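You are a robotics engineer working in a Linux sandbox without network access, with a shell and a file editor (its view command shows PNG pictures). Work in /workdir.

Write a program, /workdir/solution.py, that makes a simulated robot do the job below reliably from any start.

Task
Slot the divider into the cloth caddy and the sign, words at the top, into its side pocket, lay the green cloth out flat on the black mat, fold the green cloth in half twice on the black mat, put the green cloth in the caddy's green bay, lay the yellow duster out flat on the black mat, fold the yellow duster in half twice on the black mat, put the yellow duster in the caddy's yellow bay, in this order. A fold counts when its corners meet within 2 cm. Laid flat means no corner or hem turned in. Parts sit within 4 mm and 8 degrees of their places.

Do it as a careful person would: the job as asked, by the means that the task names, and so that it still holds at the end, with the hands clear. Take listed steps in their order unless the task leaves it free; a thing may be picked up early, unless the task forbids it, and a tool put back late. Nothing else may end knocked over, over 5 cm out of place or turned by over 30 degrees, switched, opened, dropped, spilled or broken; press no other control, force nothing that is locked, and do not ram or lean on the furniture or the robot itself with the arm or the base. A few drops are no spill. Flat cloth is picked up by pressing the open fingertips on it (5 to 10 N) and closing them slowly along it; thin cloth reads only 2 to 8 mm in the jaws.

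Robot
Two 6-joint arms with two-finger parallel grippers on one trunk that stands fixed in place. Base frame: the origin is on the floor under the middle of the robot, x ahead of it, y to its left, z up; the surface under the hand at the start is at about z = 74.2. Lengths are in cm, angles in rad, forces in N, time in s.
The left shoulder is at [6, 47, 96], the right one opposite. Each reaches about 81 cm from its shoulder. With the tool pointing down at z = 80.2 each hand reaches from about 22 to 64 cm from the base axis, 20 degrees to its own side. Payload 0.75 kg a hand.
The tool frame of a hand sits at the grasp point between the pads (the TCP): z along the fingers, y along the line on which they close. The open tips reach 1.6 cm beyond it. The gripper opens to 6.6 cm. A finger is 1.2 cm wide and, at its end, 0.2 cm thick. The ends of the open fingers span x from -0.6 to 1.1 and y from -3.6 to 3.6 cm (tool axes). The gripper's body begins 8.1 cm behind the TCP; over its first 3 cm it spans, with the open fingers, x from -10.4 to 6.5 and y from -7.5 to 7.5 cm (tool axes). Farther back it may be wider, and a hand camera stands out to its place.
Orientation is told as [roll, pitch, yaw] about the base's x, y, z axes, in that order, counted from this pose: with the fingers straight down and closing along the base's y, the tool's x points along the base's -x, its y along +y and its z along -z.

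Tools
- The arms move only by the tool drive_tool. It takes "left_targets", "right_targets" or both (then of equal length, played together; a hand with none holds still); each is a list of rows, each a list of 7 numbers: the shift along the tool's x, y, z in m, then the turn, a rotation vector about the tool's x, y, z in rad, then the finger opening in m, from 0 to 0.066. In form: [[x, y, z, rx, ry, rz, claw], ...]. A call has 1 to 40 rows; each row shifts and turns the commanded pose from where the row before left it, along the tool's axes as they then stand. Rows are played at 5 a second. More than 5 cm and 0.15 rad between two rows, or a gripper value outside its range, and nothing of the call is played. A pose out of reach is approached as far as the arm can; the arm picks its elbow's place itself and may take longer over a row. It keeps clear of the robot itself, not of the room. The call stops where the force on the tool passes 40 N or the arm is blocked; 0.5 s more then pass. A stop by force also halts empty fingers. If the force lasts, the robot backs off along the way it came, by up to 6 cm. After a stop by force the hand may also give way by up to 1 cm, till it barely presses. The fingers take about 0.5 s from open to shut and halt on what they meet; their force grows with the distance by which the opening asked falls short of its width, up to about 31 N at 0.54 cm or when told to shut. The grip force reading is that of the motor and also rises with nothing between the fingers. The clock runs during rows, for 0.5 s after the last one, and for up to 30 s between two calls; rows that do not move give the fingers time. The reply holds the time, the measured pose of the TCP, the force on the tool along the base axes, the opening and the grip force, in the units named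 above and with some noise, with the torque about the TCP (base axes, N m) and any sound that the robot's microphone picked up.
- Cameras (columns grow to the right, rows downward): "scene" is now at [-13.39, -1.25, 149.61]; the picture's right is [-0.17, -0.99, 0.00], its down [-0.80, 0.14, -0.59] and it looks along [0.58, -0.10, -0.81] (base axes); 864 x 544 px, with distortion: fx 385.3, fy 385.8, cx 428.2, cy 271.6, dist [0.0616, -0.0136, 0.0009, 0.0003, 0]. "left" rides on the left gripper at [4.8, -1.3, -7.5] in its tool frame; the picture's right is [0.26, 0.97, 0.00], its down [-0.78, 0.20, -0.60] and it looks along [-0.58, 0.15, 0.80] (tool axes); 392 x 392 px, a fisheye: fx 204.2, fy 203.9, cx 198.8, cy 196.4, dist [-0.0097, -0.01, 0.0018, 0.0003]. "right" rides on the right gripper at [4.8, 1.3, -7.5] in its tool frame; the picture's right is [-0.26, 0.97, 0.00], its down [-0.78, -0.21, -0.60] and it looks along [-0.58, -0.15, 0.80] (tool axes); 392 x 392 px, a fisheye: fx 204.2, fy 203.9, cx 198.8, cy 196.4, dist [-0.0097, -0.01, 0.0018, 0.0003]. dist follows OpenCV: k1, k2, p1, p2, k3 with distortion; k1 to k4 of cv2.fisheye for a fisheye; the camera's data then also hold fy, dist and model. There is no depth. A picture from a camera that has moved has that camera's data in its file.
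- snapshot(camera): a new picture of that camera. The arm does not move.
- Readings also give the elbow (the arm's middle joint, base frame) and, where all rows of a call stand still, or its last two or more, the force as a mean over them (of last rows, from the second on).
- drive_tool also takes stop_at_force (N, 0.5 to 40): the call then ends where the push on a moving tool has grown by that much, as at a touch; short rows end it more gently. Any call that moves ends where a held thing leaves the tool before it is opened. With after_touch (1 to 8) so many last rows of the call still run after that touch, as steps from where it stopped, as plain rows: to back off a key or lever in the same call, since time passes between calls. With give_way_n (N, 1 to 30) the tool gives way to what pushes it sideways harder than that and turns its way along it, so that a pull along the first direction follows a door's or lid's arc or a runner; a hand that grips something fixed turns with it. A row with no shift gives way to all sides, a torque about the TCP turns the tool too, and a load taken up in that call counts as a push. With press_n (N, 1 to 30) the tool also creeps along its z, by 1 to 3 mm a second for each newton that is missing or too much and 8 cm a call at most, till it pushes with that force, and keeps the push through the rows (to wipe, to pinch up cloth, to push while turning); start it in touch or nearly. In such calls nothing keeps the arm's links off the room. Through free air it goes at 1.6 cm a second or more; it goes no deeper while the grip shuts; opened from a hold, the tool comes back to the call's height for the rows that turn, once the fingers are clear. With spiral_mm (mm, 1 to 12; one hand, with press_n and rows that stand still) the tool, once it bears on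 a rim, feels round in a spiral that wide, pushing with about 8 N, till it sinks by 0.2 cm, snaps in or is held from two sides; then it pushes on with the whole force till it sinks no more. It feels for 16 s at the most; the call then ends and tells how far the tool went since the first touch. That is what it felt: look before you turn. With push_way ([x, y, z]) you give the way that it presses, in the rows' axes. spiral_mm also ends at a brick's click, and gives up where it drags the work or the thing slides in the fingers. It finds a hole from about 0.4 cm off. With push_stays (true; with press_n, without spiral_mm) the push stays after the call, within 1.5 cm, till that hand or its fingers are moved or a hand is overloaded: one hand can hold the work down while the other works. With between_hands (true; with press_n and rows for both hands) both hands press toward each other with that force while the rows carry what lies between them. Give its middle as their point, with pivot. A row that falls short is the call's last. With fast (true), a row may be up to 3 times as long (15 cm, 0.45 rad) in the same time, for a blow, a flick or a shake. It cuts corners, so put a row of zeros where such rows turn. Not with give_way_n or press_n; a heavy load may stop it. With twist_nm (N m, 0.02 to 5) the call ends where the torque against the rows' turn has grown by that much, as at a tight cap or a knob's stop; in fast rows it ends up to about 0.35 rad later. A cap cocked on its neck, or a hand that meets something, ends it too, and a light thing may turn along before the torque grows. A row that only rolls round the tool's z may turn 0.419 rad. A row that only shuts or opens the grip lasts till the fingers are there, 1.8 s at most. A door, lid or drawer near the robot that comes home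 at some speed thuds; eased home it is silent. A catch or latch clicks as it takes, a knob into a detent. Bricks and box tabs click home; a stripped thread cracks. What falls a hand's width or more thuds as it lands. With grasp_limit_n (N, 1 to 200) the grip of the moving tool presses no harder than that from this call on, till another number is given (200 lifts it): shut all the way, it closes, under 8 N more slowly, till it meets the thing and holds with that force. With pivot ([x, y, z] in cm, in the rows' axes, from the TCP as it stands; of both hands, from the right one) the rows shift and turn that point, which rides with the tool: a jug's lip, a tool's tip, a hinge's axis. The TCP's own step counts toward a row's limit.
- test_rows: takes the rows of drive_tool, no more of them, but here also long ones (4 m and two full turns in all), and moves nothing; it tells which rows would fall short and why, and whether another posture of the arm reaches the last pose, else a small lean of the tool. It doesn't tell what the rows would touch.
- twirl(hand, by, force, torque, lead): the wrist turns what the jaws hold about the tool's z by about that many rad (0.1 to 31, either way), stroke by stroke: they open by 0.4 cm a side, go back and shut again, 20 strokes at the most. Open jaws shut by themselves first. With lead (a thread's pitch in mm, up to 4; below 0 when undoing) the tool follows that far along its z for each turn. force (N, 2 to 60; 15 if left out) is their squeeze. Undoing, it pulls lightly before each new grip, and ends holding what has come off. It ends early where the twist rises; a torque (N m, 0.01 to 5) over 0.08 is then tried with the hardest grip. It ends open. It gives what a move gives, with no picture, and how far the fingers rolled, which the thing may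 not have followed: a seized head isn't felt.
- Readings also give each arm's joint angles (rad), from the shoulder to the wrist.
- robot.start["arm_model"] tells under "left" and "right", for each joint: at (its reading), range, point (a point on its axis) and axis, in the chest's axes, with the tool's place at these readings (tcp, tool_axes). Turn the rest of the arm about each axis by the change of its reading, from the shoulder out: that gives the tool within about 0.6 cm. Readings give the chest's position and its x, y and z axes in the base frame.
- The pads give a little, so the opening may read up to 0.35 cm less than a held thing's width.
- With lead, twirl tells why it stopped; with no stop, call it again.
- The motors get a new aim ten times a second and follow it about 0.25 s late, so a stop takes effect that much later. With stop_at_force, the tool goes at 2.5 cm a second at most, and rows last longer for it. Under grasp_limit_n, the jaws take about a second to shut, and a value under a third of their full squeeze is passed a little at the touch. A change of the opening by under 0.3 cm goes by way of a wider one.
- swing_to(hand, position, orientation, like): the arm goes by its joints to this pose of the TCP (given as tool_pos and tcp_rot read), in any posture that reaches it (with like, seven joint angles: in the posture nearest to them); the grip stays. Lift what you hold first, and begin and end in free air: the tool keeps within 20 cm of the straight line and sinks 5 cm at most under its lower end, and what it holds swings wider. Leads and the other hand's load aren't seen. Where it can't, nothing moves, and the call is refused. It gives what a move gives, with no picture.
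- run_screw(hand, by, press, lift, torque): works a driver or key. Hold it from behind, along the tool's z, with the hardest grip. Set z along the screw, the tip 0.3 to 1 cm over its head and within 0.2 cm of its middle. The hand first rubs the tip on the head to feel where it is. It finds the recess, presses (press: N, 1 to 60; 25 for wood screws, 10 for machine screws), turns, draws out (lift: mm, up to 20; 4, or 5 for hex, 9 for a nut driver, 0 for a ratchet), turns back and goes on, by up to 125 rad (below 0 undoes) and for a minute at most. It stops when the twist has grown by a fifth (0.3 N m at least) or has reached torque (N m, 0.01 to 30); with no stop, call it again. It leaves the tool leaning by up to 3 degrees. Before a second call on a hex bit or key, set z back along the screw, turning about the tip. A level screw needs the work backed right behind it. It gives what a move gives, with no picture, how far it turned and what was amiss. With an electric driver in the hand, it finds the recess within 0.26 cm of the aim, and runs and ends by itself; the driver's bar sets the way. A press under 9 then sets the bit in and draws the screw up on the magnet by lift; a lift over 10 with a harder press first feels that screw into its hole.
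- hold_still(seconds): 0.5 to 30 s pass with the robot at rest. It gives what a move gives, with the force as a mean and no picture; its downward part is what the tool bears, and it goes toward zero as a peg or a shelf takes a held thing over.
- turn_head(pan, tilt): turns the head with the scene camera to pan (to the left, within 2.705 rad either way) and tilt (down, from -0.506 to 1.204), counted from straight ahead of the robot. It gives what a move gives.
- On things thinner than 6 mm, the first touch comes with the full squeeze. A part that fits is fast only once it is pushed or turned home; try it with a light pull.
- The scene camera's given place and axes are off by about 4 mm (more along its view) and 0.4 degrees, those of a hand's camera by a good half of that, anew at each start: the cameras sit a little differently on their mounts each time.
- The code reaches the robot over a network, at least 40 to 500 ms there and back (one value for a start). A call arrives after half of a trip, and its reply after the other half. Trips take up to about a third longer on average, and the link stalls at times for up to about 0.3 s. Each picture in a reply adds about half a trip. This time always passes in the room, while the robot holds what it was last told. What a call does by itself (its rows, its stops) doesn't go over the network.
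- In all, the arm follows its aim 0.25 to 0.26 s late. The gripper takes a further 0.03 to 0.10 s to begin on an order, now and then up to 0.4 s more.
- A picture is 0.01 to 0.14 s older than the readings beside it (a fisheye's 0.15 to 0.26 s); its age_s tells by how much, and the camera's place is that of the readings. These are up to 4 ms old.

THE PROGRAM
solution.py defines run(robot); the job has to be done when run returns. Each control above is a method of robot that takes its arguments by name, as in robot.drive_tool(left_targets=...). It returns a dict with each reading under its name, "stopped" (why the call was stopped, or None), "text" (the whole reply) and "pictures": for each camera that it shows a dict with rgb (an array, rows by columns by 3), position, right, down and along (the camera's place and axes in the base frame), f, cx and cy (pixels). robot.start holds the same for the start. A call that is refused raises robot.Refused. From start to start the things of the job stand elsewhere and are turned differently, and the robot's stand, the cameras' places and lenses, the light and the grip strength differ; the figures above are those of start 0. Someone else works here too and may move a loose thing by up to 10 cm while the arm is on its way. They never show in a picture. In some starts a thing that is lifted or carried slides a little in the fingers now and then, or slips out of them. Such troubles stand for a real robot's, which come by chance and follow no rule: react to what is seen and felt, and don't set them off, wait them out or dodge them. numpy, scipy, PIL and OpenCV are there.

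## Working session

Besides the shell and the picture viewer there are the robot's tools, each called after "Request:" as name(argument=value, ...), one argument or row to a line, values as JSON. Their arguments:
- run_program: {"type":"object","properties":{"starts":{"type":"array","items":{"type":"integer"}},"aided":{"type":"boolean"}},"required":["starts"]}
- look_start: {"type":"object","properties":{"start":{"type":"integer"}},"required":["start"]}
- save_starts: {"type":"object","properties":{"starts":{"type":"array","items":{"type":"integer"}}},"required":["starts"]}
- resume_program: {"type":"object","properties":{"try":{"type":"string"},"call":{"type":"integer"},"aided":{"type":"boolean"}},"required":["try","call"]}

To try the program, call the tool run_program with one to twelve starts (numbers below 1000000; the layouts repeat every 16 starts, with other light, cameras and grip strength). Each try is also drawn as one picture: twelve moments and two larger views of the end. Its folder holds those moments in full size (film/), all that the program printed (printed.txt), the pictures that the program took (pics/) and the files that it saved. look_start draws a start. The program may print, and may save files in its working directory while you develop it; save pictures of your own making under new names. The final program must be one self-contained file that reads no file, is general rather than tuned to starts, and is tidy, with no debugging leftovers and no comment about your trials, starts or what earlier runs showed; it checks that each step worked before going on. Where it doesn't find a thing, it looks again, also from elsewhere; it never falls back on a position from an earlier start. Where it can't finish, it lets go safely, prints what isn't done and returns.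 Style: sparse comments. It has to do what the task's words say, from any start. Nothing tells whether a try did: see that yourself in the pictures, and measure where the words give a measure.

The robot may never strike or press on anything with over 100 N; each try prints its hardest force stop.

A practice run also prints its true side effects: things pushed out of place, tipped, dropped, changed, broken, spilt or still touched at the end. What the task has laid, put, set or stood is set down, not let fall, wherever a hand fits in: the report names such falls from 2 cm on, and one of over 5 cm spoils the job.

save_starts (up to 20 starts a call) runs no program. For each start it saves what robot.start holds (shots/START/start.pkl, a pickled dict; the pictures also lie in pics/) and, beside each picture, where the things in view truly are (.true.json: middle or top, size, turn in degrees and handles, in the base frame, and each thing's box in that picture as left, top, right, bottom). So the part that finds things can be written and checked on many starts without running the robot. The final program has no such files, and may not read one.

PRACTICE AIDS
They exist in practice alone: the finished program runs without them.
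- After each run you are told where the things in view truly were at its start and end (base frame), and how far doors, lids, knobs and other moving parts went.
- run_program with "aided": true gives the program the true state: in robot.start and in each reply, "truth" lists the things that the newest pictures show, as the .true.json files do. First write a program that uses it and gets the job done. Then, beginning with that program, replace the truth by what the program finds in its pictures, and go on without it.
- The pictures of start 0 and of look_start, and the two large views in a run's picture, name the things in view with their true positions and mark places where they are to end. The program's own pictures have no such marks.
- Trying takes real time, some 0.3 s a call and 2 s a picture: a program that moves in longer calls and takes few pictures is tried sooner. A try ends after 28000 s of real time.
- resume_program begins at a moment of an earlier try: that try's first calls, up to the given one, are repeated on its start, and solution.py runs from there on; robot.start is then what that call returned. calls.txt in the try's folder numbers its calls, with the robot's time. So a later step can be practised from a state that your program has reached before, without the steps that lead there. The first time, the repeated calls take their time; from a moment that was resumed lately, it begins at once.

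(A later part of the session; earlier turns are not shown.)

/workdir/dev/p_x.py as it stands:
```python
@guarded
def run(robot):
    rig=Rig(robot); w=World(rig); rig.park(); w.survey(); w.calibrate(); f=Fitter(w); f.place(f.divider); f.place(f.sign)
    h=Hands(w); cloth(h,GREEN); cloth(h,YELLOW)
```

```bash
cd /workdir && wc -l src/*.py dev/dbg.py dev/p_x.py && cat b.sh && cat src/a_geom.py src/b_edges.py
```

```text
   106 src/a_geom.py
   130 src/b_edges.py
   316 src/c_arm.py
   248 src/d_world.py
   417 src/e_plates.py
    93 src/f_outline.py
   323 src/g_hands.py
   228 src/h_spread.py
   233 src/i_fold.py
   153 dev/dbg.py
     4 dev/p_x.py
  2251 total
#!/bin/bash
cd /workdir; cat src/[a-y]_*.py dev/dbg.py dev/$1.py > solution.py; python -m py_compile solution.py && python dev/lint.py solution.py && echo BUILT $(date)
import re
from itertools import islice, product

import cv2
import numpy as np
from scipy import ndimage as ndi
from scipy.optimize import least_squares
from scipy.spatial.transform import Rotation

UP = np.array([0.0, 0.0, 1.0])
POINT_DOWN = np.diag([-1.0, 1.0, -1.0])


def unit(v):
    v = np.asarray(v, float)
    return v / np.maximum(np.linalg.norm(v, axis=-1, keepdims=True), 1e-9)


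def norm(v):
    return float(np.linalg.norm(v))


def turn(vector):
    return cv2.Rodrigues(np.asarray(vector, float))[0]


def turn_of(matrix):
    return Rotation.from_matrix(matrix).as_rotvec()


def wrap(angle, period=2 * np.pi):
    return (angle + period / 2) % period - period / 2


def at(xy, z):
    xy = np.asarray(xy, float)[..., :2]
    return np.concatenate([xy, np.broadcast_to(z, xy.shape[:-1])[..., None]], -1)


def heading(angle):
    return np.array([np.cos(angle), np.sin(angle)])


def angle_of(v):
    return float(np.arctan2(v[1], v[0]))


def left_of(v):
    return np.array([-v[1], v[0]])


class View:
    """A picture with its camera model."""

    def __init__(self, picture):
        self.rgb = np.asarray(picture["rgb"])
        self.pos = np.array(picture["position"], float)
        u, _, vt = np.linalg.svd(np.array([picture[k] for k in ("right", "down", "along")], float).T)
        self.axes = u @ vt
        self.focal = np.array([picture["f"], picture.get("fy", picture["f"])], float)
        self.centre = np.array([picture["cx"], picture["cy"]], float)
        self.dist = np.array(picture["dist"], float)
        self.fisheye = picture["model"] == "fisheye"

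    def project(self, points, pos=None, axes=None):
        p = (np.asarray(points, float) - (self.pos if pos is None else pos)) @ (self.axes if axes is None else axes)
        k = self.dist
        if self.fisheye:
            r = np.maximum(np.hypot(p[..., 0], p[..., 1]), 1e-9)
            t = np.arctan2(r, p[..., 2])
            s = np.minimum(t * t, 3.0)
            xy = p[..., :2] * (t * (1 + s * (k[0] + s * (k[1] + s * (k[2] + s * k[3])))) / r)[..., None]
        else:
            x, y = np.moveaxis(p[..., :2] / np.maximum(p[..., 2:], 1e-3), -1, 0)
            s = np.minimum(x * x + y * y, 3.0)
            g = 1 + s * (k[0] + s * (k[1] + s * k[4]))
            xy = np.stack([x * g + 2 * k[2] * x * y + k[3] * (s + 2 * x * x),
                           y * g + k[2] * (s + 2 * y * y) + 2 * k[3] * x * y], -1)
        return xy * self.focal + self.centre

    def rays(self, pixels):
        pixels = np.asarray(pixels, float)
        xy = (pixels.reshape(-1, 2) - self.centre) / self.focal
        k = self.dist
        if self.fisheye:
            r = np.maximum(np.linalg.norm(xy, axis=1), 1e-9)
            t = r
            for _ in range(5):
                s = t * t
                t = r / (1 + s * (k[0] + s * (k[1] + s * (k[2] + s * k[3]))))
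            d = np.c_[xy * (np.sin(t) / r)[:, None], np.cos(t)]
        else:
            d = unit(at(cv2.undistortPoints(xy[:, None], np.eye(3), k)[:, 0], 1.0))
        return (d @ self.axes.T).reshape(pixels.shape[:-1] + (3,))

    def on_plane(self, pixels, z):
        d = self.rays(pixels)
        return self.pos + d * ((z - self.pos[2]) / np.minimum(d[..., 2], -0.02))[..., None]


def sample(image, pixels, outside=0.0):
    pixels = np.asarray(pixels, np.float32)
    grid = pixels if pixels.ndim == 3 else pixels.reshape(-1, 1, 2)
    out = cv2.remap(image, np.ascontiguousarray(grid), None, cv2.INTER_LINEAR,
                    borderMode=cv2.BORDER_CONSTANT, borderValue=(outside,) * 3)
    return out.reshape(pixels.shape[:-1] + image.shape[2:])


TABLE, DARK, WHITE, GREEN, YELLOW, RED = (1 << k for k in range(6))
ANY = 255
TABLE_COLOUR = np.array([117.0, 143.0, 175.0])


def table_colour(rgb):
    r, g, b = np.moveaxis(cv2.blur(rgb, (5, 5))[::3, ::3].astype(float) + 1, -1, 0)
    blue, share = np.log(b / r), (g - r) / np.maximum(b - r, 1)
    likely = (blue > 0.2) & (blue < 0.8) & (share > 0.25) & (share < 0.75) & (g > 75) & (b < 252)
    if likely.sum() < 400:
        return None
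    likely &= blue > np.percentile(blue[likely], 85) - 0.12
    return np.array([np.median(c[likely]) for c in (r, g, b)])


def classify(rgb, table):
    """Bit mask of colour classes, after balancing the picture on the table's blue."""
    smooth = cv2.GaussianBlur(rgb.astype(np.float32), (0, 0), 0.6) * (TABLE_COLOUR / table).astype(np.float32)
    r, g, b = np.moveaxis(np.log(smooth + 6), -1, 0)
    light = smooth.mean(-1)
    green = (g - r > 0.2) & (g - b > 0.13)
    yellow = (r - b > 0.42) & (g - b > 0.33) & (r - g > -0.06) & (r - g < 0.42) & (light > 30)
    red = (np.minimum(r - g, r - b) > np.where(light > 105, 0.24, 0.5)) & (light > 25) & ~yellow
    blue = (b - r > 0.22) & (b > g) & (light > 70)
    plain = ~(green | yellow | red | blue)
    out = np.zeros(light.shape, np.uint8)
    for bit, where in ((TABLE, blue), (GREEN, green), (YELLOW, yellow), (RED, red),
                       (DARK, plain & (light <= 100)), (WHITE, plain & (light > 100))):
        out[where] = bit
    return out


class Edges:
    """Points along model edges, with the colour classes expected on their two sides."""

    FIELDS = ("points", "along", "outward", "inner", "outer", "weight")

    def __init__(self, *parts):
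        for field in self.FIELDS:
            setattr(self, field, np.concatenate([getattr(p, field) for p in parts]) if parts else None)

    @staticmethod
    def line(a, b, outward, inner, outer, step=1.0, weight=1.0):
        a, b = np.asarray(a, float), np.asarray(b, float)
        n = max(2, int(norm(b - a) / step))
        e = Edges()
        e.points = a + np.linspace(0, 1, n + 2)[1:-1, None] * (b - a)
        e.along, e.outward = np.tile(unit(b - a), (n, 1)), np.tile(unit(outward), (n, 1))
        e.inner, e.outer, e.weight = np.full(n, inner, np.uint8), np.full(n, outer, np.uint8), np.full(n, weight)
        return e

    @staticmethod
    def rectangle(centre, size, inner, outer, step=1.0, weight=1.0):
        half = np.array([size[0], size[1], 0]) / 2
        parts = []
        for axis in (0, 1):
            side, out = np.eye(3)[1 - axis] * half, np.eye(3)[axis]
            for sign in (-1, 1):
                middle = np.asarray(centre) + sign * out * half
                parts.append(Edges.line(middle - side, middle + side, sign * out, inner, outer, step, weight))
        return Edges(*parts)

    @staticmethod
    def silhouette(centre, size, eye, inner, outer, step=1.0, weight=1.0, foot=1.0):
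        """Outline of a box as seen from eye; foot weighs its bottom edges."""
        half, parts, e = np.asarray(size) / 2, [], np.eye(3)
        eye = np.asarray(eye) - centre
        for i, j, k in ((0, 1, 2), (0, 2, 1), (1, 2, 0)):
            for si in (-1, 1):
                for sj in (-1, 1):
                    if (si * eye[i] > half[i]) != (sj * eye[j] > half[j]):
                        middle = centre + si * half[i] * e[i] + sj * half[j] * e[j]
                        parts.append(Edges.line(middle - half[k] * e[k], middle + half[k] * e[k], middle - centre, inner,
                                                outer, step, weight * (foot if j == 2 and sj < 0 else 1.0)))
        return Edges(*parts)

    def moved(self, pos, axes):
        e = Edges(self)
        e.points, e.along, e.outward = self.points @ axes.T + pos, self.along @ axes.T, self.outward @ axes.T
        return e


def find_edges(view, edges, project, reach):
    """Searches across each model edge; gives the pixels found, the edge normals and which were found."""
    pixels = project(edges.points)
    along = unit(project(edges.points + 0.05 * edges.along) - pixels)
    normal = np.stack([-along[:, 1], along[:, 0]], 1)
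    normal *= np.where(((project(edges.points + 0.05 * edges.outward) - pixels) * normal).sum(1) < 0, -1, 1)[:, None]
    offsets = np.arange(-reach - 3, reach + 4)
    grid = (pixels[:, None] + offsets[:, None] * normal[:, None]).astype(np.float32)
    classes = cv2.remap(view.classes, grid, None, cv2.INTER_NEAREST, borderMode=cv2.BORDER_CONSTANT)
    inner, outer = (classes & edges.inner[:, None]) > 0, (classes & edges.outer[:, None]) > 0
    n = 2 * reach + 1
    score = sum(inner[:, k:k + n].astype(float) for k in (0, 1, 2)) + sum(outer[:, k:k + n] for k in (4, 5, 6))
    score = np.where(inner[:, 1:1 + n] & outer[:, 5:5 + n], score, 0) - np.abs(offsets[3:-3]) / (reach + 1.0)
    rough = pixels + offsets[3:-3][score.argmax(1)][:, None] * normal
    fine = np.arange(-2.5, 2.6, 0.5)
    colour = view.rgb.astype(np.float32)
    for _ in range(2):
        grid = rough[:, None] + fine[:, None] * normal[:, None]
        profile = sum(sample(colour, grid + k * along[:, None]) for k in (-1, 0, 1)) / 3
        a, b = profile[:, :2].mean(1), profile[:, -2:].mean(1)
        contrast = np.maximum(((a - b) ** 2).sum(1), 1e-6)
        share = np.clip(((profile - b[:, None]) * (a - b)[:, None]).sum(2) / contrast[:, None], 0, 1)
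        rough = rough + ((share - 0.5).sum(1) * 0.5)[:, None] * normal
    return rough, normal, (score.max(1) >= 4) & (contrast > 25 ** 2)


def fit_edges(view, model, projector, x, spread, reaches):
    """Fits parameters x so that model(x), drawn by projector(x), lies on the picture's edges."""
    x, prior, spread = np.array(x, float), np.array(x, float), np.asarray(spread, float)
    for reach in reaches:
        edges = model(x)
        pixels, normal, found = find_edges(view, edges, projector(x), reach)
        points, pixels, normal, weight = edges.points[found], pixels[found], normal[found], edges.weight[found]
        if len(points) < 6:
            return x, 0, np.diag(spread ** 2)

        def misfit(p):
            return ((projector(p)(points) - pixels) * normal).sum(1)

        for scale in np.maximum(reach * np.array([0.6, 0.35, 0.2, 0.15]), 0.5):
            r = misfit(x)
            jac = np.stack([(misfit(x + 1e-4 * d) - r) / 1e-4 for d in np.eye(len(x))], 1)
            w = weight / (1 + (r / scale) ** 2) ** 2 / (2.0 + 2 * scale) ** 2
            information = jac.T @ (jac * w[:, None]) + np.diag(spread ** -2)
            x = x - np.linalg.solve(information, jac.T @ (w * r) + (x - prior) / spread ** 2)
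    return x, int((np.abs(misfit(x)) < 1.2).sum()), np.linalg.inv(information)
```

```bash
cd /workdir && cat src/c_arm.py src/d_world.py
```

```text
SURFACE = 74.2
TIP = 1.6
OPEN = 6.6
ROW_TIME = 0.2
TRIM_LIMIT = np.array([3.0] * 3 + [0.15] * 3)


class Pose:
    """A rigid frame; for a hand also the finger opening and how hard it is to press down."""

    def __init__(self, pos, axes=np.eye(3), grip=None, push=0.0):
        self.pos, self.axes, self.grip, self.push = np.array(pos, float), np.array(axes, float), grip, push

    def __matmul__(self, other):
        if isinstance(other, Pose):
            return Pose(self.pos + self.axes @ other.pos, self.axes @ other.axes)
        return np.asarray(other, float) @ self.axes.T + self.pos

    def inverse(self):
        return Pose(-self.pos @ self.axes, self.axes.T)

    def shifted(self, by, grip=None):
        return Pose(self.pos + by, self.axes, self.grip if grip is None else grip)

    def raised(self, by, grip=None):
        return self.shifted(UP * by, grip)

    def opened(self, grip):
        return Pose(self.pos, self.axes, grip)

    def twisted(self, twist):
        return Pose(self.pos + twist[:3], turn(twist[3:]) @ self.axes, self.grip)

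    def twist_to(self, other):
        return np.r_[other.pos - self.pos, turn_of(other.axes @ self.axes.T)]

    @property
    def yaw(self):
        return angle_of(self.axes[:, 0])

    @property
    def facing(self):
        """Heading of a hand."""
        return angle_of(-left_of(self.axes[:, 1]))

    @property
    def tip(self):
        return self.pos + TIP * self.axes[:, 2]


def level(xy, z, yaw):
    return Pose(at(xy, z), turn(UP * yaw))


def hand_axes(yaw, lean=0.0, cant=0.0):
    """Fingers down and closing across the heading yaw; they lean towards that heading and cant to its left."""
    return turn(UP * yaw) @ turn([cant, 0, 0]) @ turn([0, -lean, 0]) @ POINT_DOWN


def tips_at(tip, axes, grip=None):
    return Pose(tip - TIP * axes[:, 2], axes, grip)


class Arm:
    """One arm: its reach, its command, and how its true pose differs from the read one."""

    SPREAD = np.r_[[0.04] * 6, [0.5, 0.5, 0.15], [0.2] * 3, [0.004] * 3]
    LOOSENESS = np.diag([0.08] * 3 + [0.003] * 3) ** 2
    FRICTION = np.array([4.0, 10.0, 5.5, 1.0, 1.0, 5.0]) / 1000
    STIFFNESS = np.array([2.4, 2.4, 2.7, 1.1, 1.1, 1.1]) * 1e4

    def __init__(self, name, start):
        self.name = name
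        model = start["arm_model"][name]
        points = np.array(model["point"]) + start["chest position"]
        self.shoulder = points[1]
        self.side = np.sign(self.shoulder[1])
        self.upper, self.fore = norm(points[3] - points[1]), norm(points[5] - points[3])
        self.hand = norm(np.array(model["tcp"]) + start["chest position"] - points[5])
        self.information, self.evidence = np.diag(self.SPREAD ** -2), np.zeros(len(self.SPREAD))
        self.offsets = self.evidence.copy()
        self.update(start)
        self.aim = self.sent = self.read.opened(min(self.width, OPEN))
        self.trim, self.lead = np.zeros(6), np.zeros(6)

    def update(self, reply):
        axes = Rotation.from_euler("xyz", reply[self.name + "_tcp_rot"]).as_matrix() @ POINT_DOWN
        self.read = Pose(reply[self.name + "_tool_pos"], axes)
        self.width = reply[self.name + "_grip_width"]
        self.force = np.array(reply.get(self.name + "_mean force", reply[self.name + "_force"]))

    def links(self, pose):
        wrist = pose.pos - self.hand * pose.axes[:, 2]
        span = wrist - self.shoulder
        out, far = unit(at(span, 0.0)), norm(span)
        rise = np.arcsin(span[2] / far) + np.arccos(
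            np.clip((self.upper ** 2 + far ** 2 - self.fore ** 2) / (2 * self.upper * far), -1, 1))
        return out, rise, self.shoulder + self.upper * (np.cos(rise) * out + np.sin(rise) * UP), wrist

    def roll(self, pose):
        """Angle of the last joint."""
        _, _, elbow, wrist = self.links(pose)
        hinge = unit(np.cross(wrist - elbow, pose.axes[:, 2]))
        return float(np.arctan2(hinge @ pose.axes[:, 0], hinge @ pose.axes[:, 1]))

    def slack(self, pose):
        """How far, in cm, the pose lies inside the arm's comfortable range."""
        out, rise, elbow, wrist = self.links(pose)
        fore, z = unit(wrist - elbow), pose.axes[:, 2]
        bend, hinge = np.arccos(np.clip(fore @ z, -1, 1)), unit(np.cross(fore, z))
        span = norm(wrist - self.shoulder)
        return float(min(self.upper + self.fore - 0.6 - span, span - 16, 12 * (rise - 0.19), 12 * (bend - 0.25),
                         12 * (2.1 - bend), 8 * (2.8 - abs(self.roll(pose))), 8 * (hinge @ np.cross(UP, out) - 0.2)))

    def error_basis(self, pose):
        """Twists of the tool (first nine) and its camera (all) per unit of each unknown offset."""
        out, _, elbow, wrist = self.links(pose)
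        across, fore, z = np.cross(UP, out), unit(wrist - elbow), pose.axes[:, 2]
        joints = ((UP, self.shoulder), (across, self.shoulder), (across, elbow), (fore, wrist),
                  (unit(np.cross(fore, z)), wrist), (z, wrist))
        lens = pose @ [4.8, -1.3 * self.side, -7.5]
        turns = [np.r_[np.cross(a, pose.pos - p), a] for a, p in joints + tuple((a, lens) for a in pose.axes.T)]
        shifts = [np.r_[a, 0, 0, 0] for a in (*np.eye(3), *pose.axes.T)]
        return np.array(turns[:6] + shifts + turns[6:]).T

    def error(self, read):
        return self.error_basis(read)[:, :9] @ self.offsets[:9]

    def learn(self, twist, covariance):
        basis, weight = self.error_basis(self.read), np.linalg.inv(covariance + self.LOOSENESS)
        self.information = self.information + basis.T @ weight @ basis
        self.evidence = self.evidence + basis.T @ weight @ twist
        self.offsets = np.linalg.solve(self.information, self.evidence)

    def to_read(self, pose):
        guess = pose.twisted(-self.error(pose))
        return pose.twisted(-self.error(guess))

    @property
    def pose(self):
        return self.read.twisted(self.error(self.read))

    @property
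    def goal(self):
        return self.aim.twisted(self.error(self.aim))

    def reaches(self, *poses, slack=0.0):
        error = self.error(poses[0]) if self.slack(poses[0]) > -6 else np.zeros(6)
        return all(self.slack(p.twisted(-error)) >= slack for p in poses)

    def reaching(self, tip, yaw, lean=0.0, cant=0.0, grip=None, slack=0.5):
        """Pose with the fingertips at tip, leaning and canted as little more than asked as the reach allows."""
        low = tip[2] < SURFACE + 5
        options = [(abs(l - lean) + 1.6 * abs(c - cant) + (l - lean) ** 2, l, c)
                   for l in lean + np.arange(-0.5, 1.3, 0.05) for c in cant + np.arange(-0.7, 0.75, 0.1)
                   if np.hypot(l, c) < (0.7 if low else 1.35)]
        error, best = self.error(tips_at(tip, hand_axes(yaw, lean, cant))), (-np.inf, None)
        for _, l, c in sorted(options):
            pose = tips_at(tip, hand_axes(yaw, l, c), grip)
            room = self.slack(pose.twisted(-error))
            if room >= slack:
                return pose
            best = max(best, (room, pose), key=lambda b: b[0])
        return best[1]

    def bearing(self, point):
        return angle_of(np.asarray(point)[:2] - self.shoulder[:2])

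    def between(self, a, b, share):
        """Pose on the way from a to b, turning the way that the last joint allows."""
        turning = wrap(angle_of(b.axes[:, 1]) - angle_of(a.axes[:, 1]))
        if abs(turning) > 1.0 and min(-a.axes[2, 2], -b.axes[2, 2]) > 0.4:
            expected = self.roll(a) - self.roll(b) + wrap(self.bearing(b.pos) - self.bearing(a.pos))
            turning = expected + wrap(turning - expected)
        rest = turn_of(turn(-UP * turning) @ b.axes @ a.axes.T)
        return Pose(a.pos + share * (b.pos - a.pos), turn(UP * turning * share) @ turn(rest * share) @ a.axes,
                    a.grip + share * (b.grip - a.grip)), abs(turning) + norm(rest)

    def overcome(self, twist, pose):
        """Leads each joint's command by its friction, the way that it is to move."""
        jacobian = self.error_basis(pose)[:, :6]
        if pose.push:
            # the joints are wound up so that the fingertips press straight down and do not skid
            self.lead = np.zeros(6)
            return jacobian @ (jacobian[2] * -pose.push / self.STIFFNESS)
        step = np.linalg.solve(jacobian, twist)
        self.lead = np.clip(self.lead + 5 * np.sign(step) * np.maximum(np.abs(step) - 3e-4, 0), -self.FRICTION, self.FRICTION)
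        return jacobian @ self.lead

    def row_to(self, pose):
        command = pose.twisted(self.trim + self.overcome(self.aim.twist_to(pose), pose))
        shift, spin = (command.pos - self.sent.pos) @ self.sent.axes, turn_of(self.sent.axes.T @ command.axes)
        shift, spin = shift * min(1.0, 4.95 / max(norm(shift), 1e-9)), spin * min(1.0, 0.148 / max(norm(spin), 1e-9))
        self.aim, self.sent = pose, self.sent @ Pose(shift, turn(spin))
        return [float(v) for v in (*(shift / 100), *spin, np.clip(pose.grip, 0, OPEN) / 100)]

    def resume(self, sent):
        self.sent, self.aim = sent, self.read.opened(self.aim.grip)

    def body(self, grip):
        """Points on the outside of the hand, in the tool's frame."""
        fingers = [[x, side * (grip / 2 + y), z] for side in (-1, 1) for z, wide, thick in
                   ((TIP, 0.6, 0.2), (0, 0.8, 1.0), (-1.5, 1.0, 1.8), (-3, 1.3, 3.2), (-4.5, 1.8, 4.2), (-6.5, 2.0, 4.2))
                   for x in (-wide, wide) for y in (0, thick)]
        rail = [[x, y, z] for x in (-3.5, 3.5) for y in np.linspace(-7.5, 7.5, 7) for z in (-8.1, -11.5)]
        camera = [[x, y - 1.3 * self.side, z] for x in (3.5, 6.5) for y in (-1.4, 1.4) for z in (-6.4, -9)]
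        bracket = [[x, y, z] for x in (-7, -10.6) for y in (-3, 0, 3) for z in (-8.1, -11, -14)]
        wrist = [[x, y, z] for x in (-3, 3) for y in (-3.5, 3.5) for z in (-15, -19, -23)]
        return np.array(fingers + rail + camera + bracket + wrist)


class Rig:
    """Moves both arms in true coordinates."""

    def __init__(self, robot):
        self.robot = robot
        self.left, self.right = Arm("left", robot.start), Arm("right", robot.start)
        self.arms = (self.left, self.right)
        self.reply = robot.start

    def other(self, arm):
        return self.right if arm is self.left else self.left

    def note(self, reply):
        self.reply = reply
        for arm in self.arms:
            arm.update(reply)

    def play(self, paths, **options):
        """Plays lists of read poses as rows; gives the reason if it was stopped."""
        first, count, skip = 0, max(len(p) for p in paths.values()), 0
        while first < count:
            rows, trails = {}, {}
            for arm, path in paths.items():
                rows[arm.name + "_targets"], trails[arm] = [], [(arm.sent, arm.aim)]
                for pose in path[first:first + 40]:
                    rows[arm.name + "_targets"].append(arm.row_to(pose))
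                    trails[arm].append((arm.sent, arm.aim))
            self.note(self.robot.drive_tool(**rows, **options))
            stopped, played = self.reply["stopped"], min(count - first, 40)
            short = re.findall(r"(\w+) hand out of reach.*?row (\d+)", self.reply["text"])
            ends = re.findall(r"row (\d+)", stopped or "")[:1] or [number for _, number in short]
            row = min([played] + [max(int(number), 1) for number in ends])
            for arm, trail in trails.items():
                arm.sent, arm.aim = trail[row]
                if stopped and "row's line" in stopped:
                    way = unit(arm.sent.pos - trail[row - 1][0].pos)
                    arm.resume(arm.sent.shifted(way * ((arm.read.pos - arm.sent.pos) @ way)))
                elif stopped or arm.name in dict(short):
                    arm.resume(arm.read)
                elif "press_n" in options:
                    way = arm.sent.axes @ options["push_way"]
                    arm.resume(arm.sent.shifted(way * ((arm.read.pos - arm.sent.pos) @ way + 0.4)))
            if stopped:
                return stopped
            # a row that falls short ends the call; the rest of the way is taken up a little farther on
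            skip += row < played
            first = min(first + row + skip, count - 1) if row < played else first + row
        return None

    def press(self, paths, force, **options):
        """Plays the paths while the hands press down."""
        way = unit(sum(-UP @ arm.sent.axes for arm in paths))
        return self.play(paths, press_n=force, push_way=[float(v) for v in way], **options)

    def move(self, paths, speed=20.0, grip_speed=12.0, rest=0, **options):
        """Moves hands together through equally many true poses; speed (cm/s) may be given per leg."""
        paths = {arm: [p] if isinstance(p, Pose) else list(p) for arm, p in paths.items()}
        legs = max(len(p) for p in paths.values())
        steps = {arm: [arm.aim] for arm in paths}
        for leg, pace in enumerate(np.broadcast_to(speed, legs)):
            ends, count = {}, 1
            for arm, path in paths.items():
                a, b = steps[arm][-1], arm.to_read(path[min(leg, len(path) - 1)])
                ends[arm] = a, b.opened(a.grip if b.grip is None else b.grip)
                count = max(count, norm(b.pos - a.pos) / (pace * ROW_TIME), arm.between(*ends[arm], 0)[1] / 0.13,
                            abs(ends[arm][1].grip - a.grip) / (grip_speed * ROW_TIME))
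            count = int(np.ceil(count))
            for arm, (a, b) in ends.items():
                steps[arm] += [arm.between(a, b, k / count)[0] for k in range(1, count + 1)]
        return self.play({arm: s[1:] + [s[-1]] * rest for arm, s in steps.items()}, **options)

    def settle(self, *arms, within=0.2, angle=0.025, rounds=3, weights=(1, 1, 1)):
        """Trims the command in free air until the hands rest where they are aimed."""
        for _ in range(rounds):
            paths = {}
            for arm in arms:
                miss = arm.read.twist_to(arm.aim)
                if norm(miss[:3] * weights) > within or norm(miss[3:]) > angle:
                    miss *= min(0.8, 1.5 / max(norm(miss[:3]), 1e-6), 0.1 / max(norm(miss[3:]), 1e-6))
                    arm.trim = np.clip(arm.trim + miss, -TRIM_LIMIT, TRIM_LIMIT)
                    arm.overcome(miss, arm.aim)
                    paths[arm] = [arm.aim] * 2
            if not paths or self.play(paths):
                break

    def grip(self, openings, speed=12.0, rest=1, **options):
        count = max(int(np.ceil(abs(o - arm.aim.grip) / (speed * ROW_TIME))) for arm, o in openings.items())
        return self.play({arm: [arm.aim.opened(g) for g in np.r_[np.linspace(arm.aim.grip, o, count + 1)[1:], [o] * rest]]
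                          for arm, o in openings.items()}, **options)

    def parked(self, arm):
        return Pose(at(arm.shoulder + [21, -3 * arm.side, 0], SURFACE + 28), hand_axes(0.0), OPEN)

    def park(self, *arms):
        paths = {}
        for arm in arms or self.arms:
            here, home = arm.goal, self.parked(arm)
            if norm(here.pos - home.pos) > 3:
                inward = unit(at(arm.shoulder - here.pos, 0.0))
                rise = max(SURFACE + 16 - here.pos[2], 0.0)
                paths[arm] = [here.raised(rise / 2), here.shifted(UP * rise + inward * rise / 3), home]
        if paths:
            self.move(paths, 22)


MAT_SIZE = (39.0, 37.0)
TRAY_SIZE = (37.64, 18.64, 4.0)
TRAY_FLOOR = 0.2
BAY_SIZE = 17.4
BAY_OFFSET = {GREEN: -9.6, YELLOW: 9.62}
LABEL_SIZE = (3.96, 10.97)
POCKET, POCKET_SIZE = np.array([0, -10.31, 1.4]), (5.76, 2.0, 2.8)
FINGER = ((1.9, -0.9, 0.9, 0.5), (-2.5, -1.3, 1.5, 2.6), (-3.5, -1.5, 2.3, 4.5), (-6, -2.2, 2.3, 5), (-9, -2.5, 2.0, 5))


class Trouble(Exception):
    pass


def blobs(mask, least):
    """Connected regions of at least so many pixels, largest first."""
    count, labels, stats, _ = cv2.connectedComponentsWithStats(mask.astype(np.uint8), connectivity=4)
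    order = 1 + np.argsort(-stats[1:, cv2.CC_STAT_AREA])
    return [labels == k for k in order[:12] if stats[k, cv2.CC_STAT_AREA] >= least]


def disc(radius):
    return cv2.getStructuringElement(cv2.MORPH_ELLIPSE, (2 * int(radius) + 1,) * 2)


def morph(mask, operation, radius):
    return cv2.morphologyEx(mask.astype(np.uint8), operation, disc(radius)) > 0


def finger_mask(view, tool, width):
    mask = np.zeros(view.rgb.shape[:2], np.uint8)
    for side in (-1, 1):
        rings = np.array([[[x, side * (width / 2 + y), z] for x, y in ((x0, -0.15), (x1, -0.15), (x1, y1), (x0, y1))]
                          for z, x0, x1, y1 in FINGER])
        for a, b in zip(rings, rings[1:]):
            for t in np.arange(4) / 4:
                corners = np.vstack([a + (b - a) * t, a + (b - a) * (t + 0.25)])
                cv2.fillConvexPoly(mask, cv2.convexHull(view.project(tool @ corners).astype(np.int32)), 1)
    rows, columns = np.indices(mask.shape)
    return (mask > 0) | (np.hypot(columns - view.centre[0], rows - view.centre[1]) > view.focal[0]) | (
        rows > view.centre[1] + 0.75 * view.focal[1])


class Plan:
    """A top-down grid over the table."""

    def __init__(self, low, high, step):
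        self.low, self.step = np.array(low, float), step
        self.xy = np.stack(np.meshgrid(*(np.arange(a, b, step) for a, b in zip(low, high)), indexing="ij"), -1)

    def classes(self, view, z):
        pixels = view.project(at(self.xy, z)).astype(np.float32)
        return cv2.remap(view.classes, pixels, None, cv2.INTER_NEAREST, borderMode=cv2.BORDER_CONSTANT)

    def cell(self, xy):
        return (np.asarray(xy)[..., :2] - self.low) / self.step

    def value(self, grid, xy, outside=0.0):
        return sample(grid.astype(np.float32), self.cell(xy)[..., ::-1], outside)

    def fill(self, polygon):
        mask = np.zeros(self.xy.shape[:2], np.uint8)
        cv2.fillPoly(mask, [np.round(self.cell(polygon)[:, ::-1] * 8).astype(np.int32)], 1, shift=3)
        return mask > 0

    def distance(self, mask):
        return cv2.distanceTransform((~mask).astype(np.uint8), cv2.DIST_L2, 5) * self.step


def rectangle(pose, size, margin=0.0):
    return (pose @ at(np.array([[-1, -1], [1, -1], [1, 1], [-1, 1]]) * (np.array(size[:2]) / 2 + margin), 0.0))[:, :2]


def box_distance(points, pose, size):
    beyond = np.abs(pose.inverse() @ points) - np.asarray(size) / 2
    return float((np.linalg.norm(np.maximum(beyond, 0), axis=-1) + np.minimum(beyond.max(-1), 0)).min())


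def planar(pose, x):
    return pose.twisted(np.r_[x[0], x[1], 0, 0, 0, x[2]])


def mat_edges():
    return Edges.rectangle(np.zeros(3), MAT_SIZE, DARK, TABLE, 0.7)


def caddy_edges(eye):
    labels = [Edges.rectangle([x, 0, 0.26], LABEL_SIZE, colour, WHITE, 0.5) for colour, x in BAY_OFFSET.items()]
    return Edges(Edges.silhouette(np.array([0, 0, 1.82]), TRAY_SIZE, eye, WHITE, TABLE | DARK, 0.6, foot=0.05),
                 Edges.silhouette(POCKET, POCKET_SIZE, eye, WHITE, TABLE, 0.4, foot=0.05), *labels)


class World:
    """Cameras and the things that stay: table, mat and caddy."""

    def __init__(self, rig):
        self.rig, self.robot = rig, rig.robot
        self.plan = Plan((12, -85), (92, 85), 0.25)
        self.balance = {}
        self.head_error = np.zeros(6)
        self.mat = self.caddy = self.table = self.edge = self.gaze = None
        self.fitted = []

    def view(self, camera):
        view = View(self.robot.snapshot(camera=camera)["pictures"][camera])
        colour = table_colour(view.rgb)
        self.balance[camera] = self.balance.get(camera, TABLE_COLOUR) if colour is None else colour
        view.balance = self.balance[camera]
        view.classes = classify(view.rgb, view.balance)
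        return view

    def overview(self):
        view = self.view("scene")
        view.pos, view.axes = view.pos + self.head_error[:3], turn(self.head_error[3:]) @ view.axes
        return view

    def landmarks(self, eye):
        parts = [(mat_edges(), self.mat), (caddy_edges(self.caddy.inverse() @ eye), self.caddy)]
        parts += [(plate.edges(self.caddy @ plate.seat, eye, 0.6), self.caddy @ plate.seat) for plate in self.fitted[:1]]
        return Edges(*(edges.moved(pose.pos, pose.axes) for edges, pose in parts))

    def caddy_gap(self, points):
        """Clearance of points from the caddy's walls and its pocket."""
        x, y, z = TRAY_SIZE
        walls = [((0, k * (y / 2 - 0.3)), (x, 0.6, z)) for k in (-1, 1)] + [((k * (x / 2 - 0.3), 0), (0.6, y, z)) for k in (-1, 1)]
        gaps = [box_distance(points, self.caddy @ level(xy, 1.8, 0.0), size) for xy, size in walls]
        return min(gaps + [box_distance(points, self.caddy @ Pose(POCKET), POCKET_SIZE)])

    def bay(self, colour):
        return self.caddy @ Pose([BAY_OFFSET[colour], 0, TRAY_FLOOR])

    def on_mat(self, outline, margin=0.0):
        return (np.abs(self.mat.inverse() @ at(outline.points, SURFACE))[:, :2] < np.array(MAT_SIZE) / 2 + margin).all()

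    def glance(self, pan, tilt):
        self.rig.note(self.robot.turn_head(pan=self.gaze[0] + pan, tilt=min(self.gaze[1] + tilt, 1.2)))

    def survey(self):
        for self.gaze in ((0.0, 0.9), (0.0, 1.05), (0.3, 0.85), (-0.3, 0.85)):
            self.glance(0.0, 0.0)
            if self.find_fixtures(self.view("scene")):
                return
        raise Trouble("the mat and the caddy were not found")

    def find_fixtures(self, view):
        plan = self.plan
        classes = plan.classes(view, SURFACE)
        blue = blobs(morph(classes == TABLE, cv2.MORPH_OPEN, 2), 1500)
        if not blue:
            return False
        top = cv2.boxPoints(cv2.minAreaRect(plan.xy[np.any(blue, 0)].astype(np.float32)))
        self.table = plan.fill(top)
        self.edge = plan.xy[self.table & (np.abs(plan.xy[..., 1]) < 15), 0].min()
        dark = blobs(morph(morph(self.table & (classes == DARK), cv2.MORPH_CLOSE, 2), cv2.MORPH_OPEN, 4), 9000)
        caddy = self.spot_caddy(view)
        if not dark or caddy is None:
            return False
        centre, _, degrees = cv2.minAreaRect(plan.xy[dark[0]].astype(np.float32))
        mat = level(centre, SURFACE, caddy.yaw + wrap(np.radians(degrees) - caddy.yaw, np.pi / 2))
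        x, fitted, _ = fit_edges(view, lambda x: mat_edges(), lambda x: lambda p: view.project(planar(mat, x) @ p),
                                 np.zeros(3), [1, 1, 0.05], (8, 4, 2))
        mat, own = planar(mat, x), (mat_edges(), caddy_edges(caddy.inverse() @ view.pos))

        def projector(x):
            # the caddy's points are told from the mat's by their height
            return lambda p: view.project(np.where(p[:, 2:] < -50, planar(mat, x[6:9]) @ (p + 100 * UP), planar(caddy, x[9:]) @ p),
                                          view.pos + x[:3], turn(x[3:6]) @ view.axes)

        both = Edges(own[0].moved(-100 * UP, np.eye(3)), own[1])
        x, fitted, _ = fit_edges(view, lambda x: both, projector, np.zeros(12),
                                 np.r_[[0.8] * 3, [0.012] * 3, [3, 3, 0.1] * 2], (4, 3, 2, 2))
        self.head_error, self.mat, self.caddy = x[:6], planar(mat, x[6:9]), planar(caddy, x[9:])
        return fitted > 0.5 * len(both.points)

    def spot_caddy(self, view):
        plan = self.plan
        white = blobs(morph(self.table & (plan.classes(view, SURFACE + 2) == WHITE), cv2.MORPH_OPEN, 1), 3000)
        classes = plan.classes(view, SURFACE + TRAY_FLOOR)
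        for region in white:
            inside = plan.fill(cv2.convexHull(plan.xy[region].astype(np.float32))[:, 0])
            labels = [blobs(inside & (classes == colour), 200) for colour in (GREEN, YELLOW)]
            if all(labels):
                green, yellow = (plan.xy[found[0]].mean(0) for found in labels)
                return level((green + yellow) / 2, SURFACE, angle_of(yellow - green))
        return None

    def track_caddy(self, view):
        """Follows the caddy in an overview, in case it was moved."""
        edges = caddy_edges(self.caddy.inverse() @ view.pos)
        best = None
        for guess in (self.caddy, self.spot_caddy(view)):
            if guess is not None:
                x, fitted, _ = fit_edges(view, lambda x: edges, lambda x: lambda p: view.project(planar(guess, x) @ p),
                                         np.zeros(3), [2, 2, 0.1], (8, 4, 2, 2))
                if best is None or fitted > best[0] + 10:
                    best = fitted, planar(guess, x)
        change = self.caddy.twist_to(best[1])
        if best[0] > 70 and (norm(change[:3]) > 0.25 or abs(change[5]) > 0.012):
            self.caddy = best[1]

    def close_up(self, arm, rough=False, learn=True):
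        """A picture from a hand, placed by the mat and the caddy where they show."""
        view = self.view(arm.name)
        view.unmasked = view.classes.copy()
        view.classes[finger_mask(view, arm.read, arm.width)] = 0
        mount = arm.read.inverse() @ Pose(view.pos, view.axes)
        basis = arm.error_basis(arm.read)
        expected = basis @ arm.offsets

        def camera(x):
            return arm.read.twisted(x) @ mount

        def projector(x):
            lens = camera(x)
            return lambda p: view.project(p, lens.pos, lens.axes)

        edges = self.landmarks(camera(expected).pos)
        spread, reaches = ([1.5] * 3 + [0.12] * 3, (32, 20, 12, 6, 3, 2, 2)) if rough else ([1.0] * 3 + [0.04] * 3, (9, 5, 3, 2, 2))
        x, view.fitted, covariance = fit_edges(view, lambda x: edges, projector, expected, spread, reaches)
        view.surprise = x - expected
        plausible = rough or (norm(view.surprise[:3]) < 1.0 and norm(view.surprise[3:]) < 0.05)
        if view.fitted < (90 if rough else 40) or not plausible:
            x, view.fitted = expected, 0
        elif learn and view.fitted >= 90:
            arm.learn(x, covariance / 12)
        lens = camera(x)
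        view.pos, view.axes = lens.pos, lens.axes
        view.tool = arm.pose.twisted(x - basis @ arm.offsets)
        return view

    def calibrate(self):
        rig, mat = self.rig, self.mat.pos
        for arm in rig.arms:
            inward = -arm.side * np.pi / 2
            stations = [(mat[0] - 12, 12, 21, 0.6, 0.15), (mat[0] - 12, 13, 14, 1.0, 0.0), (mat[0] + 4, 19, 15, 0.9, 0.3),
                        (mat[0] - 9, 6, 15, 0.55, 0.4), (mat[0] - 10, 16, 16, 0.15, 0.0)]
            seen = 0
            for x, aside, height, facing, lean in stations:
                pose = Pose([x, mat[1] + arm.side * aside, SURFACE + height], hand_axes(facing * inward, lean), OPEN)
                while not arm.reaches(pose, slack=0.5):
                    pose = pose.shifted(unit(at(arm.shoulder - pose.pos, 0.0)))
                rig.move({arm: pose}, rest=1)
                seen += self.close_up(arm, rough=seen < 3).fitted > 0
            rig.park(arm)
            if seen < 2:
                raise Trouble(f"the {arm.name} hand's camera did not find the mat")
```

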